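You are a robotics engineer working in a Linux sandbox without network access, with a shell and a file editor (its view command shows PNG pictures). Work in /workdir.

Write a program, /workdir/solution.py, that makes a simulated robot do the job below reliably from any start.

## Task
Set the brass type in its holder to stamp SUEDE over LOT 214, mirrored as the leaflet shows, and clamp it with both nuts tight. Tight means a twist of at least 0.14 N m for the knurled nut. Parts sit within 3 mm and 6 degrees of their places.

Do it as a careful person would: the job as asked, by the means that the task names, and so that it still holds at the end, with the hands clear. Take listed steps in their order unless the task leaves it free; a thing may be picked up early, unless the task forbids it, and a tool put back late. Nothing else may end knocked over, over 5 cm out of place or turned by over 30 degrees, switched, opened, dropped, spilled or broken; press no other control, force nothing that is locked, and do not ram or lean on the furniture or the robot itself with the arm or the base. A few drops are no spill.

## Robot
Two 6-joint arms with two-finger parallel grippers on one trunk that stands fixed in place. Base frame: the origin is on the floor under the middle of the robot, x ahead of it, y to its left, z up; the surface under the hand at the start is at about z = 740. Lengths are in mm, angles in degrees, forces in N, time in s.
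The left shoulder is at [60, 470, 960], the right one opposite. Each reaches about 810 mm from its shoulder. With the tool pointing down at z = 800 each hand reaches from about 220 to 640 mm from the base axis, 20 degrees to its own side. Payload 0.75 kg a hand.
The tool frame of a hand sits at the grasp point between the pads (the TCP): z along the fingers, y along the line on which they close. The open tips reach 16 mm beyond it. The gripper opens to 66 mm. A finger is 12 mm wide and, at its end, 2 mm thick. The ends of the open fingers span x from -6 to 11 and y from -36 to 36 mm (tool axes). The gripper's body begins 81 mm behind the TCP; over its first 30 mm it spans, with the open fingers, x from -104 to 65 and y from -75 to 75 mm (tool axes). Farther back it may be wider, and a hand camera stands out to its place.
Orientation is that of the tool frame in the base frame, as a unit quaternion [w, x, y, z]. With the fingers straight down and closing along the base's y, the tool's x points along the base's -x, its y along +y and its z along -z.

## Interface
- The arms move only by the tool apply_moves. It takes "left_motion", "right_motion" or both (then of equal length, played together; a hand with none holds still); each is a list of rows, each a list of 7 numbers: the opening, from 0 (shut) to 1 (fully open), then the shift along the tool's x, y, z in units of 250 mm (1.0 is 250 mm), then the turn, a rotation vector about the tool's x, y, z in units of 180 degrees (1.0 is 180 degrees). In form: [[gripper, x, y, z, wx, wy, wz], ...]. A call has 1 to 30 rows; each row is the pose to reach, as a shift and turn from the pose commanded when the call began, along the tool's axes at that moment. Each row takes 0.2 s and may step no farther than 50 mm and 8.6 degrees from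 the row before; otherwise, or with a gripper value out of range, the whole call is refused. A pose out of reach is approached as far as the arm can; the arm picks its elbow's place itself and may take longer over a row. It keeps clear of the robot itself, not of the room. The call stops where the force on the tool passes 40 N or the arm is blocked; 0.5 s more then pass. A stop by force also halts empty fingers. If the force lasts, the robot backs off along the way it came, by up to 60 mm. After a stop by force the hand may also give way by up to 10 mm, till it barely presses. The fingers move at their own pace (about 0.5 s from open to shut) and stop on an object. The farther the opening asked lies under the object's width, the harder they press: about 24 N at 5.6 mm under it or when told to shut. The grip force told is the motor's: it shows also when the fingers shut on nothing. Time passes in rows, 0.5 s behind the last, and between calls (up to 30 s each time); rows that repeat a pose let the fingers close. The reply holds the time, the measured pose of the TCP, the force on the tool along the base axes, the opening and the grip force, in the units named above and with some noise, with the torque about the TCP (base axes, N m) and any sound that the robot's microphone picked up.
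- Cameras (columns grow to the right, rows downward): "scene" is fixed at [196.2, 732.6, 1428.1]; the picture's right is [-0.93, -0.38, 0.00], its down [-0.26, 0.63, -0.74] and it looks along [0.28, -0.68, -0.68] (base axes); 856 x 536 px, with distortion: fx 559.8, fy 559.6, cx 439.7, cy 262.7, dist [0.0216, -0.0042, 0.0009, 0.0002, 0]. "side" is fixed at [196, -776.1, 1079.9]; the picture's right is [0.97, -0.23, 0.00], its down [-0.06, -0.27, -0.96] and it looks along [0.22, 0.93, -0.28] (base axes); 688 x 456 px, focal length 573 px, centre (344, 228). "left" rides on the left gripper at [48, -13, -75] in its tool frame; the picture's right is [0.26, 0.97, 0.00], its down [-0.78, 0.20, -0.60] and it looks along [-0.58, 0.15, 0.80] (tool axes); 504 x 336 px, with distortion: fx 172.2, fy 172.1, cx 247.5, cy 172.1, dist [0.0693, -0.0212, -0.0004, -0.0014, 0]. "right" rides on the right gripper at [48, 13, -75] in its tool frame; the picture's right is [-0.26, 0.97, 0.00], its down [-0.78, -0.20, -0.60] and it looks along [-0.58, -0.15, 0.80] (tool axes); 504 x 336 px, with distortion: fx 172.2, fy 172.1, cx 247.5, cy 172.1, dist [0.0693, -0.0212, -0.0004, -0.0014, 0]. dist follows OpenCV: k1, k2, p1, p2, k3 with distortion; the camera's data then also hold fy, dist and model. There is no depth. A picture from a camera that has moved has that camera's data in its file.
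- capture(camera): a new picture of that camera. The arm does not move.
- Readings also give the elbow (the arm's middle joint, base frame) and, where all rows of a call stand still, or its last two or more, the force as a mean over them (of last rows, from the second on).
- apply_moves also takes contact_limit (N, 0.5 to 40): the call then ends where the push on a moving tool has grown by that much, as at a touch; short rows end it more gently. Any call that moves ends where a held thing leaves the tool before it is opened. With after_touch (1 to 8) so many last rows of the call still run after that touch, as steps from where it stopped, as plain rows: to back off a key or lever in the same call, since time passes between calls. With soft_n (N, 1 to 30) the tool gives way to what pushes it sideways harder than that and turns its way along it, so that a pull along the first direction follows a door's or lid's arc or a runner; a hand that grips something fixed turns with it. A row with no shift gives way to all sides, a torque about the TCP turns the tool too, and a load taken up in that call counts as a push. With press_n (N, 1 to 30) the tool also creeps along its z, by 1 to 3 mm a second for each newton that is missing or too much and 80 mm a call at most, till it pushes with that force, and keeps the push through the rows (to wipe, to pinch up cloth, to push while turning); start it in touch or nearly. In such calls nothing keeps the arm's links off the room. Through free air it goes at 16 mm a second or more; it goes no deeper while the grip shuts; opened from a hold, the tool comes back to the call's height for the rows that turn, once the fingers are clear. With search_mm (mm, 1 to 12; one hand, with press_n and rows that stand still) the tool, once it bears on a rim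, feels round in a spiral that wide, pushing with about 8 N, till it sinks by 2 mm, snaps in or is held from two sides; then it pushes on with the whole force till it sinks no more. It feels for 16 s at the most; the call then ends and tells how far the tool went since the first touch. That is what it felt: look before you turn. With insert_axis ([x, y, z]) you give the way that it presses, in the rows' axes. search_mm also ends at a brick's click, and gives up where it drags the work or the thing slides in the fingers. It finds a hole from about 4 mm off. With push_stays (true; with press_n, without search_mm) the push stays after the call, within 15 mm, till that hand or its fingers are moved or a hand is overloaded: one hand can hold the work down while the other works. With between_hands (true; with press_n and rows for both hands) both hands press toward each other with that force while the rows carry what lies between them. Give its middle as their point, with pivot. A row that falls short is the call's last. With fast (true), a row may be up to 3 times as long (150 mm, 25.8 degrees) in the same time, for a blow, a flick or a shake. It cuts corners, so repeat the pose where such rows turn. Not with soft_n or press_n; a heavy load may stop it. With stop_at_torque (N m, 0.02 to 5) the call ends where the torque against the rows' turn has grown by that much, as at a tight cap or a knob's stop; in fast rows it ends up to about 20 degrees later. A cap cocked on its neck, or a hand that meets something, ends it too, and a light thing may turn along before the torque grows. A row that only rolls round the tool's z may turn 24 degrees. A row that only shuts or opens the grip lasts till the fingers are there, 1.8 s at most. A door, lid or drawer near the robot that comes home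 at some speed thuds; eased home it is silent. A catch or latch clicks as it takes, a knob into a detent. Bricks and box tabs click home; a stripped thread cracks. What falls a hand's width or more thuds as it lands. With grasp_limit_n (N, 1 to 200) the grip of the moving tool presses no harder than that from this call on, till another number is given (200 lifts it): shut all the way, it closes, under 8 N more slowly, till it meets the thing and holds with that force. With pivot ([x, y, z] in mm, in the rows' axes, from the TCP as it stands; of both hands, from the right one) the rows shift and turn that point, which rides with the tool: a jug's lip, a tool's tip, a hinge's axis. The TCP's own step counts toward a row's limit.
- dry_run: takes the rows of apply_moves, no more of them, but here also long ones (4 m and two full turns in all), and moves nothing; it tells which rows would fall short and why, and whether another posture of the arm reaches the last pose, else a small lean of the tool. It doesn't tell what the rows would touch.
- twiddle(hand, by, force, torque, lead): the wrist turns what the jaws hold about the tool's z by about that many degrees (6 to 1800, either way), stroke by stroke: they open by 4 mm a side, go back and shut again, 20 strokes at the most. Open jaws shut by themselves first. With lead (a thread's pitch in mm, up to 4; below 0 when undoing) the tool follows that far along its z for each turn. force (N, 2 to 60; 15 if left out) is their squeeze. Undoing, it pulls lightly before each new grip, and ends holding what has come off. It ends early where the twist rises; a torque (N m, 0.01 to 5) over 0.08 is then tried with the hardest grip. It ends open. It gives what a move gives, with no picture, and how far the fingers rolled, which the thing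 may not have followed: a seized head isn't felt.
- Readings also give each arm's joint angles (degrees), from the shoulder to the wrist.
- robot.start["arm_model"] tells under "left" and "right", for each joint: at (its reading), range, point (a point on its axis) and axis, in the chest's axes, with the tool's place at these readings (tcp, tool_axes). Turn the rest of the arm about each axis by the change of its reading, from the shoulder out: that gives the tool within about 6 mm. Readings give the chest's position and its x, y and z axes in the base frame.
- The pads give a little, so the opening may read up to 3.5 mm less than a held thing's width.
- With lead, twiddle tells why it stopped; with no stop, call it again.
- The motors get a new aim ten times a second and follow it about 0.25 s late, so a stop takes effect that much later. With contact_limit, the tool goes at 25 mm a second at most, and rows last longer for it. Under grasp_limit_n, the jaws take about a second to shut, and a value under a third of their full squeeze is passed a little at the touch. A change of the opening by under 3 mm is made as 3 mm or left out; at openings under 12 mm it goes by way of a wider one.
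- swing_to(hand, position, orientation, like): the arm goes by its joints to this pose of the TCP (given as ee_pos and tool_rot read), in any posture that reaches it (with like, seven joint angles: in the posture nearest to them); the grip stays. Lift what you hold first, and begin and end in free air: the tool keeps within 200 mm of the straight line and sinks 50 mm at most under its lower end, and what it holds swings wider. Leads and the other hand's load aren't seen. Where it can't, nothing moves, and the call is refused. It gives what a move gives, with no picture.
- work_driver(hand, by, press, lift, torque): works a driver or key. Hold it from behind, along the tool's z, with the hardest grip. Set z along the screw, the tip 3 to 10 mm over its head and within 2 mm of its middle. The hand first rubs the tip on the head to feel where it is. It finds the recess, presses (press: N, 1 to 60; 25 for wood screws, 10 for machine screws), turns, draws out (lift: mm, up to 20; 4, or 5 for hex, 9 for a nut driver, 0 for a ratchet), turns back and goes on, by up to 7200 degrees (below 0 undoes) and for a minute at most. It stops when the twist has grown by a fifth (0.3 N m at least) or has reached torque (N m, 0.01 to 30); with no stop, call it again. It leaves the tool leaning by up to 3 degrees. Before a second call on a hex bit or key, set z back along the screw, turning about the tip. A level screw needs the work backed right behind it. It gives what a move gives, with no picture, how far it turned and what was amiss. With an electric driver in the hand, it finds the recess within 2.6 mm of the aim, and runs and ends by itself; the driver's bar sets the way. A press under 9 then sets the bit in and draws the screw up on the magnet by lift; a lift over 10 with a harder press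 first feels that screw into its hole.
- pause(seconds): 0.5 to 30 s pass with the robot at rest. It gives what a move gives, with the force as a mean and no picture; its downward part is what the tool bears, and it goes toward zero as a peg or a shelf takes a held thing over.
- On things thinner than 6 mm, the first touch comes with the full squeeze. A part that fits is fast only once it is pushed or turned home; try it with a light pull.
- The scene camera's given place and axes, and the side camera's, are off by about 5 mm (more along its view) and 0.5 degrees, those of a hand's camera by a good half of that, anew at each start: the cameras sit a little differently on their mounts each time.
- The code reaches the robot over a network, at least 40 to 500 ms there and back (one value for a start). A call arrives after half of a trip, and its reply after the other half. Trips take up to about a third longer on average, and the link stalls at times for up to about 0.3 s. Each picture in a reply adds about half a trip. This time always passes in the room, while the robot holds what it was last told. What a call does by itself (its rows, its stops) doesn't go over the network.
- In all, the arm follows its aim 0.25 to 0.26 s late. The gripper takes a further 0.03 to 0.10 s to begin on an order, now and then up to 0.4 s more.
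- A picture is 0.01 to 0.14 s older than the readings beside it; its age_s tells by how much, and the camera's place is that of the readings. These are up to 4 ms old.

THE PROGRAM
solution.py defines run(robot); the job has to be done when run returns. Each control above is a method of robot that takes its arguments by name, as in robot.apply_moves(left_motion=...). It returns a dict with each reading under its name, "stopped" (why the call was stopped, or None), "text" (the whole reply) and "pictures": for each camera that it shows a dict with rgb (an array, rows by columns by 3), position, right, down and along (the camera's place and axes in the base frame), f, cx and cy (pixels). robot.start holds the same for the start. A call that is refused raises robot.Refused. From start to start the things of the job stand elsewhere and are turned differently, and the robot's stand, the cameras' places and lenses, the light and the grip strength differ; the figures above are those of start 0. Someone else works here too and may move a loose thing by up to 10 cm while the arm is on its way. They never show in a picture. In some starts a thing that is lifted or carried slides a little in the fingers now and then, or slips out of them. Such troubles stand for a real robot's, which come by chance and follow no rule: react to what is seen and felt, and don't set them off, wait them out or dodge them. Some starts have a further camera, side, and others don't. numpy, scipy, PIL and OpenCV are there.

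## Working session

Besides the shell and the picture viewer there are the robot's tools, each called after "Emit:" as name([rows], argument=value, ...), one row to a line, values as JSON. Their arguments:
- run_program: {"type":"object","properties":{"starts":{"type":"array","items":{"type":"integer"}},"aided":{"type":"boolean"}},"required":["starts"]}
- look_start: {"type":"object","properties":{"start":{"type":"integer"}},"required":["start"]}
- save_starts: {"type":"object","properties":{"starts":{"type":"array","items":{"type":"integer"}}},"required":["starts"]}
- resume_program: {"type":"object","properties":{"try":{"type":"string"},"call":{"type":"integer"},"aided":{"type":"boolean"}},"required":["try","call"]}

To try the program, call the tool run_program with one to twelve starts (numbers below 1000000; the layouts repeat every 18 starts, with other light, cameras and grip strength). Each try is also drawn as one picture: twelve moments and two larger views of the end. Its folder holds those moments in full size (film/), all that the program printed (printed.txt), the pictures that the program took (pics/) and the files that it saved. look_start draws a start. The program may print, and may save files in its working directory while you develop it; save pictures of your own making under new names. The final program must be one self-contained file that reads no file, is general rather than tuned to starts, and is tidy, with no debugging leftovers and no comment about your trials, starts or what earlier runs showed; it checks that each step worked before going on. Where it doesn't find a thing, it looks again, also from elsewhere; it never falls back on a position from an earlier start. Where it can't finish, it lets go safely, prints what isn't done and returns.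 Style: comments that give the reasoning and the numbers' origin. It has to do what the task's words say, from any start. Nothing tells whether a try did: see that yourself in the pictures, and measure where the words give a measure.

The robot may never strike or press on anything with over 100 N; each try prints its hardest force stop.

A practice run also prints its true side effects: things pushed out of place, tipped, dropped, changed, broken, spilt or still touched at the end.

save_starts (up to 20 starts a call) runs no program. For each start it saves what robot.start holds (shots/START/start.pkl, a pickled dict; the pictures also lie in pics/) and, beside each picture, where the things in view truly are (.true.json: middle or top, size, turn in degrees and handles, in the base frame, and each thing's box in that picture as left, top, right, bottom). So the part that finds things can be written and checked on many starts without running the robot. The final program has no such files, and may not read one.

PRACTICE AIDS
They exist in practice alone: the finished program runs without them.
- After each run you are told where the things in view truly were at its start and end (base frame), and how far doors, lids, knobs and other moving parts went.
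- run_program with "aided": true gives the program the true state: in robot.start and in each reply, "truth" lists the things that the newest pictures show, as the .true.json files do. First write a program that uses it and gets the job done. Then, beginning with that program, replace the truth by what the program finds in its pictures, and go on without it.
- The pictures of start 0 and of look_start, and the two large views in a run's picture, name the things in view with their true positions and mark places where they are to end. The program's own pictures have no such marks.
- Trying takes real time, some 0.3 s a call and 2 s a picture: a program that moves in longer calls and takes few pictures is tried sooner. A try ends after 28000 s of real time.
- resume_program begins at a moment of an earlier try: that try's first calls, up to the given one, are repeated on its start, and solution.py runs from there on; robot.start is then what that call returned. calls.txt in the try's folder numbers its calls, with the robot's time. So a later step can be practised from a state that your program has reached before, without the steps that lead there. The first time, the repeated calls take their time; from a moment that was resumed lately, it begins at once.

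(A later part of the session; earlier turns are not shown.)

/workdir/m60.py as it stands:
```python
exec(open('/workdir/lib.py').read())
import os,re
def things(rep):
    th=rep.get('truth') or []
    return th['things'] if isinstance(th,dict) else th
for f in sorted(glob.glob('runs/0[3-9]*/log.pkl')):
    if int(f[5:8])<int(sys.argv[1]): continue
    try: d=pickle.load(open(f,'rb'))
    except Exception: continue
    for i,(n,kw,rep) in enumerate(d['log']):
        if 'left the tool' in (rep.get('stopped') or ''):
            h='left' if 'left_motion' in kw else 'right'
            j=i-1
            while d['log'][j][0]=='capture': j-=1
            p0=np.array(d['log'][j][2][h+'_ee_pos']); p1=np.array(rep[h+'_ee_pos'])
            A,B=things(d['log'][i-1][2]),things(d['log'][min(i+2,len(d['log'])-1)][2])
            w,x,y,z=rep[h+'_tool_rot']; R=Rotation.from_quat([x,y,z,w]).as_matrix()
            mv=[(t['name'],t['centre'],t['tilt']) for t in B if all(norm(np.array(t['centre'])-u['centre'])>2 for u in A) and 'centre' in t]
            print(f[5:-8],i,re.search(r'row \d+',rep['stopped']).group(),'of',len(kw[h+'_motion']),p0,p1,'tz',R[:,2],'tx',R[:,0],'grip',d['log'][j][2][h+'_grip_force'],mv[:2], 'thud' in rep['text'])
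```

Emit:
run_program(starts=[3,6,37,38,41], aided=true)

```text
start 3: the program ran to its end; ended at 1246 s after 505 calls; force stops 0; side effects: none; picture: runs/052_start3/film.png
truly, at the start (base frame, mm): type holder middle [487.0, 6.0, 759.0], turned -83.0 degrees; brass type middle [538.0, -233.0, 763.0], turned 113.0 degrees; brass type middle [349.0, 345.0, 753.0], turned -76.0 degrees; brass type middle [335.0, -152.0, 753.0], turned 3.0 degrees; brass type middle [695.0, 227.0, 753.0], turned -82.0 degrees; brass type middle [673.0, 280.0, 753.0], turned -70.0 degrees; brass type middle [346.0, -218.0, 753.0], turned -136.0 degrees; brass type middle [362.0, 210.0, 753.0], turned -173.0 degrees; brass type middle [391.0, 51.0, 753.0], turned -100.0 degrees; spacer block middle [581.0, 303.0, 750.0], turned 161.0 degrees; brass type middle [365.0, -52.0, 753.0], turned -79.0 degrees; brass type middle [373.0, -136.0, 753.0], turned -99.0 degrees; brass type middle [404.0, 123.0, 753.0], turned -90.0 degrees; clamp bar middle [599.0, 59.0, 758.0], turned -98.0 degrees; knurled nut middle [455.0, 320.0, 754.0], turned -2.0 degrees; knurled nut middle [362.0, -269.0, 744.0], turned 53.0 degrees
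truly, at the end (base frame, mm): type holder middle [487.0, 6.0, 759.0], turned -83.0 degrees; brass type middle [515.0, -32.0, 769.0], turned -83.0 degrees; brass type middle [512.0, -12.0, 769.0], turned -83.0 degrees; brass type middle [510.0, 8.0, 769.0], turned -83.0 degrees; brass type middle [507.0, 29.0, 769.0], turned -83.0 degrees; brass type middle [505.0, 49.0, 769.0], turned -83.0 degrees; brass type middle [477.0, -40.0, 769.0], turned -83.0 degrees; brass type middle [475.0, -23.0, 769.0], turned -82.0 degrees; brass type middle [472.0, -7.0, 769.0], turned -82.0 degrees; spacer block middle [471.0, 6.0, 766.0], turned 98.0 degrees; brass type middle [469.0, 18.0, 769.0], turned -82.0 degrees; brass type middle [467.0, 32.0, 769.0], turned 98.0 degrees; brass type middle [465.0, 46.0, 769.0], turned -82.0 degrees; clamp bar middle [490.0, 7.0, 767.0], turned -83.0 degrees; knurled nut middle [455.0, 320.0, 754.0], turned -2.0 degrees; knurled nut middle [362.0, -269.0, 744.0], turned 53.0 degrees
Not done: laying on the bar, tightening the first nut, tightening the second nut (the bar is not where it was expected).

start 6: the program ran to its end; ended at 4085 s after 1684 calls; force stops 1, the hardest at 40 N; side effects: none; picture: runs/052_start6/film.png
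truly, at the start (base frame, mm): type holder middle [456.0, 72.0, 759.0], turned -93.0 degrees; brass type middle [387.0, -168.0, 750.0], turned 172.0 degrees; brass type middle [576.0, 215.0, 753.0], turned -82.0 degrees; brass type middle [337.0, 18.0, 753.0], turned 2.0 degrees; brass type middle [355.0, 282.0, 753.0], turned -43.0 degrees; brass type middle [351.0, 124.0, 753.0], turned 61.0 degrees; brass type middle [538.0, 70.0, 753.0], turned -154.0 degrees; brass type middle [348.0, 221.0, 753.0], turned 113.0 degrees; brass type middle [618.0, -189.0, 753.0], turned 23.0 degrees; spacer block middle [629.0, 410.0, 750.0], turned -42.0 degrees; brass type middle [624.0, 268.0, 753.0], turned 122.0 degrees; brass type middle [568.0, -176.0, 753.0], turned -49.0 degrees; brass type middle [346.0, -253.0, 753.0], turned -66.0 degrees; clamp bar middle [604.0, 57.0, 758.0], turned -94.0 degrees; knurled nut middle [452.0, 211.0, 750.0], turned -166.0 degrees; knurled nut middle [598.0, -121.0, 744.0], turned 124.0 degrees
truly, at the end (base frame, mm): type holder middle [457.0, 72.0, 759.0], turned -93.0 degrees; brass type middle [478.0, 30.0, 769.0], turned -93.0 degrees; brass type middle [479.0, 50.0, 769.0], turned -93.0 degrees; brass type middle [480.0, 71.0, 769.0], turned -93.0 degrees; brass type middle [481.0, 92.0, 769.0], turned -93.0 degrees; brass type middle [482.0, 113.0, 769.0], turned -93.0 degrees; brass type middle [438.0, 29.0, 769.0], turned -93.0 degrees; brass type middle [439.0, 45.0, 769.0], turned 87.0 degrees; brass type middle [440.0, 62.0, 769.0], turned -93.0 degrees; spacer block middle [441.0, 75.0, 766.0], turned 87.0 degrees; brass type middle [441.0, 87.0, 769.0], turned -93.0 degrees; brass type middle [442.0, 101.0,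 769.0], turned 87.0 degrees; brass type middle [442.0, 115.0, 769.0], turned -93.0 degrees; clamp bar middle [460.0, 71.0, 767.0], turned -93.0 degrees; knurled nut middle [456.0, -10.0, 774.0], turned -88.0 degrees; knurled nut middle [486.0, -6.0, 769.0], turned 17.0 degrees
Not done: tightening the second nut (the nut is not where it was expected).

start 37: the program ran to its end; ended at 1714 s after 835 calls; force stops 0; side effects: none; picture: runs/052_start37/film.png
truly, at the start (base frame, mm): type holder middle [413.0, 146.0, 759.0], turned 159.0 degrees; brass type middle [568.0, -106.0, 753.0], turned -123.0 degrees; brass type middle [350.0, 294.0, 753.0], turned -82.0 degrees; brass type middle [375.0, -48.0, 753.0], turned 168.0 degrees; brass type middle [445.0, 261.0, 753.0], turned 60.0 degrees; brass type middle [467.0, -14.0, 763.0], turned 96.0 degrees; brass type middle [418.0, -17.0, 763.0], turned 76.0 degrees; brass type middle [662.0, 388.0, 753.0], turned -100.0 degrees; brass type middle [549.0, 19.0, 748.0], turned 2.0 degrees; spacer block middle [581.0, 354.0, 750.0], turned -103.0 degrees; brass type middle [417.0, 539.0, 748.0], turned 150.0 degrees; brass type middle [568.0, -32.0, 753.0], turned -7.0 degrees; brass type middle [553.0, 307.0, 753.0], turned -31.0 degrees; clamp bar middle [576.0, 161.0, 758.0], turned -84.0 degrees; knurled nut middle [367.0, 413.0, 744.0], turned -78.0 degrees; knurled nut middle [351.0, -139.0, 744.0], turned 171.0 degrees
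truly, at the end (base frame, mm): type holder middle [413.0, 146.0, 759.0], turned 159.0 degrees; brass type middle [366.0, 139.0, 769.0], turned 159.0 degrees; brass type middle [385.0, 132.0, 769.0], turned 159.0 degrees; brass type middle [444.0, 110.0, 769.0], turned 159.0 degrees; brass type middle [424.0, 117.0, 769.0], turned 159.0 degrees; brass type middle [405.0, 125.0, 769.0], turned 159.0 degrees; brass type middle [378.0, 177.0, 769.0], turned 159.0 degrees; brass type middle [394.0, 171.0, 769.0], turned -21.0 degrees; brass type middle [409.0, 165.0, 769.0], turned 159.0 degrees; spacer block middle [421.0, 161.0, 766.0], turned 159.0 degrees; brass type middle [433.0, 156.0, 769.0], turned 159.0 degrees; brass type middle [445.0, 152.0, 769.0], turned 159.0 degrees; brass type middle [459.0, 146.0, 769.0], turned 159.0 degrees; clamp bar middle [412.0, 143.0, 767.0], turned 159.0 degrees; knurled nut middle [336.0, 172.0, 774.0], turned 17.0 degrees; knurled nut middle [489.0, 114.0, 774.0], turned 113.0 degrees

start 38: the program ran to its end; ended at 1830 s after 845 calls; force stops 0; side effects: none; picture: runs/052_start38/film.png
truly, at the start (base frame, mm): type holder middle [416.0, 55.0, 759.0], turned -87.0 degrees; brass type middle [317.0, 94.0, 753.0], turned 88.0 degrees; brass type middle [326.0, 284.0, 753.0], turned -43.0 degrees; brass type middle [573.0, -206.0, 750.0], turned -70.0 degrees; brass type middle [551.0, 295.0, 753.0], turned -49.0 degrees; brass type middle [332.0, -24.0, 753.0], turned -29.0 degrees; brass type middle [323.0, -154.0, 753.0], turned -93.0 degrees; brass type middle [549.0, 416.0, 753.0], turned -75.0 degrees; brass type middle [374.0, -101.0, 753.0], turned -100.0 degrees; spacer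 block middle [632.0, 249.0, 750.0], turned -25.0 degrees; brass type middle [308.0, 378.0, 753.0], turned -71.0 degrees; brass type middle [352.0, -293.0, 753.0], turned -128.0 degrees; brass type middle [545.0, -105.0, 763.0], turned 113.0 degrees; clamp bar middle [534.0, 104.0, 758.0], turned -83.0 degrees; knurled nut middle [293.0, 147.0, 744.0], turned -79.0 degrees; knurled nut middle [313.0, 36.0, 744.0], turned 11.0 degrees
truly, at the end (base frame, mm): type holder middle [416.0, 55.0, 759.0], turned -87.0 degrees; brass type middle [441.0, 15.0, 769.0], turned -87.0 degrees; brass type middle [440.0, 35.0, 769.0], turned -87.0 degrees; brass type middle [437.0, 97.0, 769.0], turned -87.0 degrees; brass type middle [438.0, 76.0, 769.0], turned -87.0 degrees; brass type middle [439.0, 56.0, 769.0], turned -87.0 degrees; brass type middle [402.0, 10.0, 769.0], turned -87.0 degrees; brass type middle [401.0, 27.0, 769.0], turned 93.0 degrees; brass type middle [400.0, 44.0, 769.0], turned -87.0 degrees; spacer block middle [400.0, 56.0, 766.0], turned -87.0 degrees; brass type middle [399.0, 69.0, 769.0], turned -87.0 degrees; brass type middle [398.0, 82.0, 769.0], turned 93.0 degrees; brass type middle [398.0, 97.0, 769.0], turned -87.0 degrees; clamp bar middle [420.0, 55.0, 767.0], turned -87.0 degrees; knurled nut middle [415.0, 137.0, 774.0], turned 33.0 degrees; knurled nut middle [423.0, -26.0, 774.0], turned 84.0 degrees

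start 41: the program ran to its end; ended at 1479 s after 810 calls; force stops 2, the hardest at 40 N; side effects: none; picture: runs/052_start41/film.png
truly, at the start (base frame, mm): type holder middle [490.0, 15.0, 759.0], turned -89.0 degrees; brass type middle [356.0, -193.0, 753.0], turned 36.0 degrees; brass type middle [382.0, 117.0, 753.0], turned -136.0 degrees; brass type middle [487.0, -373.0, 750.0], turned 158.0 degrees; brass type middle [646.0, 319.0, 753.0], turned 124.0 degrees; brass type middle [335.0, 185.0, 753.0], turned 106.0 degrees; brass type middle [442.0, -176.0, 763.0], turned 153.0 degrees; brass type middle [452.0, 196.0, 763.0], turned -104.0 degrees; brass type middle [363.0, 71.0, 753.0], turned -174.0 degrees; spacer block middle [439.0, 357.0, 760.0], turned -102.0 degrees; brass type middle [361.0, 320.0, 753.0], turned -54.0 degrees; brass type middle [605.0, -229.0, 753.0], turned 36.0 degrees; brass type middle [417.0, -35.0, 753.0], turned 153.0 degrees; clamp bar middle [591.0, 34.0, 758.0], turned -84.0 degrees; knurled nut middle [603.0, 242.0, 744.0], turned 145.0 degrees; knurled nut middle [580.0, -166.0, 744.0], turned 101.0 degrees
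truly, at the end (base frame, mm): type holder middle [490.0, 15.0, 759.0], turned -89.0 degrees; brass type middle [512.0, -26.0, 769.0], turned -89.0 degrees; brass type middle [513.0, -6.0, 769.0], turned -89.0 degrees; brass type middle [512.0, 56.0, 769.0], turned -89.0 degrees; brass type middle [512.0, 35.0, 769.0], turned -89.0 degrees; brass type middle [512.0, 15.0, 769.0], turned -89.0 degrees; brass type middle [474.0, -29.0, 769.0], turned -89.0 degrees; brass type middle [474.0, -13.0, 769.0], turned -89.0 degrees; brass type middle [474.0, 4.0, 769.0], turned -89.0 degrees; spacer block middle [473.0, 17.0, 766.0], turned 91.0 degrees; brass type middle [473.0, 29.0, 769.0], turned -89.0 degrees; brass type middle [473.0, 42.0, 769.0], turned 91.0 degrees; brass type middle [473.0, 57.0, 769.0], turned -89.0 degrees; clamp bar middle [493.0, 15.0, 767.0], turned -90.0 degrees; knurled nut middle [491.0, 97.0, 774.0], turned 122.0 degrees; knurled nut middle [494.0, -67.0, 774.0], turned 119.0 degrees
```

```bash
cd /workdir; python3 summ.py 052 | cut -c1-190 | awk '!(/TROUBLE/ && seen[$NF $(NF-3) $(NF-5) $(NF-6)]++>4)'; python3 m60.py 52 | cut -c1-260
```

```text
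== 052_start3 [505 1246s] Not done: laying on the bar, tightening the first nut, tightening the second nut (the bar is not where it was expected).
   [180 454s] load E [-0. 0.18 1.9 ] [-0.05 0.05 -0.08] 0.8 gap 18.2 true[ 0.43 0.12 -1.13] yaw 0 tilt 0/0
   [195 490s] load E [0. 0.07 3.42] [-0.01 -0.03 -0. ] 0.69 gap 14.8 true[ 0.32 0.17 -0.18] yaw -0 tilt 0/1
    L | [211 528s] TROUBLE the L is not where it was expected
   [348 837s] load 4 [0. 0.08 4.24] [ 0.13 -0.11 -0.08] 0.61 gap 14.8 true[ 0.62 0.17 -1.25] yaw 1 tilt 0/3
   [407 994s]   bar [ 80.63  -4.2   20.95 -82.39  -0.47   3.52] 0.58 true[-2.04 -0.2   8.61] yaw -1 tilt 6/0
   laying on the bar | [410 1004s] TROUBLE the bar is not where it was expected
   [423 1034s]   bar [-123.92    4.49  -11.36   40.07    6.16  -10.62] 0.09 true[-14.62  -0.25 -16.71] yaw 1 tilt
   laying on the bar | [423 1034s] TROUBLE the bar is not where it was expected
   [435 1061s]   bar [-81.29  -0.61  -2.54  82.59   4.62  -6.21] 0.34 true[ 5.57  0.11 -0.02] yaw 2 tilt 1/0
   laying on the bar | [435 1061s] TROUBLE the bar cannot be taken where it lies
   [448 1095s]   bar [-84.94  -1.4    9.63  78.84  -3.21  17.77] 0.53 true[-2.16  2.26 10.05] yaw 0 tilt 14/0
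   laying on the bar | [448 1095s] TROUBLE the bar cannot be taken where it lies
   [461 1132s]   bar [-81.83  -1.22  -2.58  82.05   4.44  -5.69] 0.19 true[5.11 0.6  0.22] yaw 2 tilt 1/0
   laying on the bar | [461 1132s] TROUBLE the bar is not where it was expected
   [474 1164s]   bar [-93.67   0.19  -4.69  70.33  -0.16  -5.26] 0.28 true[ 2.01 12.08 -0.64] yaw 0 tilt 1/0
   laying on the bar | [474 1164s] TROUBLE the bar is not where it was expected
   [487 1197s]   bar [-80.12   1.79  15.93  83.83  -0.42  12.74] 0.42 true[ 1.44 -2.22 10.69] yaw -0 tilt 3/0
   laying on the bar | [490 1211s] TROUBLE the bar is not where it was expected
   [502 1237s]   bar [-69.95   2.24  15.37  93.91   6.05   9.88] 0.19 true[  6.17 -11.82   8.99] yaw 2 tilt 8/0
   min scores: load 0.40 holder 0.64 nut - | spots 36 grasps 16 overs 13 strokes 0
== 052_start6 [1684 4085s] Not done: tightening the second nut (the nut is not where it was expected).
    S | [105 284s] TROUBLE the type is not where it was expected
    E | [183 466s]   force stop stopped in row 5 (left hand): the force on the tool passed its limit at 40 N (the readings are from after the stop); the commanded pose is now the measured on
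    2 | [323 781s] TROUBLE the left arm was stopped: stopped in row 6 (left hand): the held thing left the tool; the commanded pose is now the measured one
    2 | [370 911s] TROUBLE the type is not where it was expected
   [560 1375s]   bar [ 82.03   0.01   2.93 -81.96   1.06   4.07] 0.63 true[-0.2   0.87 -0.15] yaw -0 tilt 1/0
   [586 1452s] load nut [0. 0.1 2.65] [-0.01 -0.02 -0. ] 0.41 gap 19.4 true[ 0.03 0.01 -2.73] yaw -52 tilt 0/1
   tightening the fi | [599 1481s] TROUBLE the nut is not where it was expected
   tightening the fi | [667 1667s] TROUBLE the right arm does not get to its place
   70s] twists [0. 0. 0. 0. 0.04 0.18 0.16 0.16 0.23 0.32 0.32 0.31] 19.6
   tightening the se | [1093 2524s] TROUBLE no nut was found
   tightening the se | [1188 2775s] TROUBLE no nut was found
   tightening the se | [1278 2997s] TROUBLE no nut was found
   tightening the se | [1377 3274s] TROUBLE no nut was found
   tightening the se | [1474 3530s] TROUBLE no nut was found
   tightening the se | [1567 3769s] TROUBLE no nut was found
   tightening the se | [1665 4032s] TROUBLE the nut is not where it was expected
   tightening the se | [1681 4076s] TROUBLE the nut is not where it was expected
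   min scores: load 0.38 holder 0.49 nut 0.11 | spots 107 grasps 27 overs 29 strokes 25
== 052_start37 [835 1714s] 
    S | [104 268s] TROUBLE the right arm was stopped: stopped in row 6 (right hand): the held thing left the tool; the commanded pose is now the measured one
   [130 330s] load type [-0.01 -0.06 4.44] [0. 0.03 0.01] 0.68 gap 15.1 true[-0.08 -0.62 -4.51] yaw 1 tilt 30/30
   [308 716s] load type [-0. 0.29 2.13] [-0. -0.09 -0.14] 0.6 gap 15.1 true[ 0.03 -0.26 0.02] yaw 1 tilt 22/21
    T | [313 724s] TROUBLE the type is not where it was expected
   [403 937s] load 2 [0. 0.15 3.53] [-0.02 -0.08 0.09] 0.67 gap 14.9 true[-0.73 -0.05 -1.37] yaw -1 tilt 0/2
   [496 1145s]   bar [ 82.29  -0.27   2.27 -81.71   0.37   3.31] 0.46 true[-0.35  0.14 -0.31] yaw -0 tilt 1/0
   413s] twists [ 0. 0. 0. -0.01 0.06 0.12 0.13 0.19 0.21 0.23 0.4 ] 19.4
    twists [0.1 0.1 0.17 0.16 0.18 0.22 0.18 0.2 0.2 0.24 0.24 0.27] 19.2
   min scores: load 0.40 holder 0.53 nut 0.41 | spots 36 grasps 24 overs 14 strokes 14
== 052_start38 [845 1830s] 
   [505 1179s]   bar [ 81.37  -0.17   2.3  -82.63  -0.01   2.86] 0.49 true[-0.07  0.88 -1.07] yaw -0 tilt 0/0
   ists [0.15 0.09 0.11 0.13 0.18 0.11 0.16 0.12 0.17 0.2 0.25 0.24] 19.6
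   ts [-0.01 -0.04 0.09 -0.06 0.01 0.09 0.04 0.17 0.09 0.3 0.2 0.2 ] 19.6
   min scores: load 0.31 holder 0.52 nut 0.42 | spots 40 grasps 20 overs 25 strokes 14
== 052_start41 [810 1479s] 
    S | [82 188s] TROUBLE the S is not where it was expected
    E | [256 552s]   force stop stopped in row 6 (left hand): the force on the tool passed its limit at 40 N (the readings are from after the stop); the commanded pose is now the measured on
    E | [258 556s]   force stop stopped in row 5 (left hand): the force on the tool passed its limit at 40 N (the readings are from after the stop); the commanded pose is now the measured on
   [453 927s]   bar [ 82.2   -0.6    3.65 -81.8   -0.1    3.32] 0.59 true[ 0.2   0.69 -0.16] yaw 0 tilt 1/0
   ists [0.04 0.11 0.05 0.06 0.03 0.09 0.22 0.2 0.21 0.24 0.26 0.34] 19.6
   tightening the se | [747 1364s] TROUBLE the left arm was stopped: stopped in row 5 (left hand): the torque grew by the amount asked; the commanded pose is now the measured one
   tightening the se | [763 1402s] TROUBLE the left arm was stopped: stopped in row 4 (left hand): the torque grew by the amount asked; the commanded pose is now the measured one
   tightening the se | [776 1426s] TROUBLE the left arm was stopped: stopped in row 3 (left hand): the torque grew by the amount asked; the commanded pose is now the measured one
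   [804 1469s] twists [ 0. 0. 0. -0.06 0.13 0.15 0.26 0.33] 19.3
   min scores: load 0.51 holder 0.58 nut 0.42 | spots 33 grasps 20 overs 21 strokes 18
052_start37 104 row 6 of 6 [ 566.1 -109.7  764.9] [ 567.6 -108.9  819.4] tz [ 0.21  0.33 -0.92] tx [0.56 0.73 0.39] grip 33.2 [('brass type', [549.0, -137.0, 750.0], 90)] False
052_start6 323 row 6 of 6 [621.4 270.8 766.2] [622.7 270.8 817.8] tz [ 0.16 -0.19 -0.97] tx [ 0.42 -0.87  0.24] grip 33.3 [('brass type', [647.0, 247.0, 748.0], 90)] False
```

```bash
cd /workdir && grep -n "STEP laying" -A32 runs/052_start3/say.txt | cut -c1-170
```

```text
243:[364 871s] STEP laying on the bar
244-[368 878s]   bar [-116.28  136.95   -4.86   41.77   93.2    -5.18] 0.58 true[ 0.49 -0.73  0.12] yaw 0 tilt 2/0
245-[370 886s]   confirm bar [ 0.28 -0.01 -0.  ] 0.62 True true[ 0.76 -0.74  0.11] yaw 0 tilt 2/0
246-[375 900s]   grasp bar left lean 26 width 21.067768704818057 gap 20.5 final False [ 0.12  0.24 -0.35]
247-[383 923s]   confirm bar [-1.55 -2.14 -0.01] 0.72 True true[0.12 0.16 0.49] yaw 0 tilt 0/0
248-[385 927s]   confirm bar [-1.97  0.06 -0.03] 0.67 True true[-0.3   0.2   0.46] yaw 0 tilt 0/0
249-[389 938s]   grasp bar left lean 23 width 20.6 gap 20.5 final True [ 0.2   0.24 -0.14]
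250-[390 938s]   load bar [-0.   -0.03 -0.04] [-1.28 -0.45 -0.42] 0.61 gap 20.5 true[ 1.49  0.07 -0.2 ] yaw -0 tilt 2/0
251-[394 954s]   load bar [-0.   -0.19 -0.36] [-0.17  0.56 -0.16] 0.63 gap 20.5 true[ 0.65 -1.26  0.89] yaw 0 tilt 1/2
252-[394 954s]   holder [0.04 0.17] -0.18 0.83 [True]
253-[396 957s]   load bar [0.   0.26 0.29] [-0.44 -0.22  0.02] 0.63 gap 20.5 true[ 0.47 -2.06 -0.02] yaw -1 tilt 0/2
254-[396 957s]   holder [ 0.02 -0.18] 0.0 0.8 [True]
255-[401 982s]   drop from [-0.2   0.16 21.18]
256-[407 994s]   bar [ 80.63  -4.2   20.95 -82.39  -0.47   3.52] 0.58 true[-2.04 -0.2   8.61] yaw -1 tilt 6/0
257-[407 994s]   holder [0.13 0.3 ] 0.01 0.65 [True, True]
258-[410 1004s]   confirm bar [-0.68  3.18 -0.01] 0.14 False true[-2.72  2.98  8.59] yaw -1 tilt 6/0
259-[410 1004s] TROUBLE the bar is not where it was expected
260-[423 1034s]   bar [-123.92    4.49  -11.36   40.07    6.16  -10.62] 0.09 true[-14.62  -0.25 -16.71] yaw 1 tilt 7/0
261-[423 1034s] TROUBLE the bar is not where it was expected
262-[435 1061s]   bar [-81.29  -0.61  -2.54  82.59   4.62  -6.21] 0.34 true[ 5.57  0.11 -0.02] yaw 2 tilt 1/0
263-[435 1061s] TROUBLE the bar cannot be taken where it lies
264-[448 1095s]   bar [-84.94  -1.4    9.63  78.84  -3.21  17.77] 0.53 true[-2.16  2.26 10.05] yaw 0 tilt 14/0
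265-[448 1095s] TROUBLE the bar cannot be taken where it lies
266-[461 1132s]   bar [-81.83  -1.22  -2.58  82.05   4.44  -5.69] 0.19 true[5.11 0.6  0.22] yaw 2 tilt 1/0
267-[461 1132s] TROUBLE the bar is not where it was expected
268-[474 1164s]   bar [-93.67   0.19  -4.69  70.33  -0.16  -5.26] 0.28 true[ 2.01 12.08 -0.64] yaw 0 tilt 1/0
269-[474 1164s] TROUBLE the bar is not where it was expected
270-[487 1197s]   bar [-80.12   1.79  15.93  83.83  -0.42  12.74] 0.42 true[ 1.44 -2.22 10.69] yaw -0 tilt 3/0
271-[490 1211s]   confirm bar [-1.24  3.36 -0.01] 0.33 True true[ 0.2   1.13 10.68] yaw 0 tilt 3/0
272-[490 1211s] TROUBLE the bar is not where it was expected
273-[502 1237s]   bar [-69.95   2.24  15.37  93.91   6.05   9.88] 0.19 true[  6.17 -11.82   8.99] yaw 2 tilt 8/0
274-[502 1237s] TROUBLE the bar is not where it was expected
275-[505 1246s] END cpu 65 MB 403
```

```bash
cd /workdir && wc -l src/*.py && ls
```

```text
    93 src/10_util.py
   200 src/20_camera.py
    43 src/25_hand.py
   335 src/30_arm.py
   180 src/40_shapes.py
    56 src/45_fit.py
   204 src/50_find.py
    86 src/55_layout.py
   374 src/60_bench.py
   195 src/65_plan.py
   220 src/70_handle.py
   402 src/80_job.py
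    79 src/dev.py
  2467 total
__pycache__
a.txt
b.txt
build.sh
cal.pkl
calls.py
crop.py
e1.py
ed.py
exp1.py
exp10.py
exp11.py
exp12.py
exp2.py
exp20.py
exp21.py
exp22.py
exp3.py
exp30.py
exp31.py
exp4.py
exp5.py
exp6.py
exp7.py
exp8.py
exp9.py
explib.py
fol.py
fric.pkl
glyphs.pkl
glyphs2.pkl
items.pkl
lib.py
m1.py
m10.py
m11.py
m12.py
m13.py
m14.py
m15.py
m16.py
m17.py
m18.py
m19.py
m2.py
m20.py
m21.py
m22.py
m23.py
m24.py
m25.py
m26.py
m27.py
m28.py
m29.py
m3.py
m30.py
m31.py
m32.py
m33.py
m34.py
m35.py
m36.py
m37.py
m4.py
m40.py
m41.py
m42.py
m43.py
m44.py
m45.py
m46.py
m47.py
m48.py
m49.py
m5.py
m50.py
m51.py
m52.py
m53.py
m54.py
m55.py
m56.py
m57.py
m58.py
m59.py
m6.py
m60.py
m61.py
m62.py
m63.py
m64.py
m65.py
m66.py
m7.py
m8.py
m9.py
mkres.py
mont.py
o.png
o1.png
old
pics
plot.py
probe.pkl
res.py
runs
shots
solution.py
src
start0
summ.py
survey.py
tr.py
tw.py
v
vs0.pkl
```

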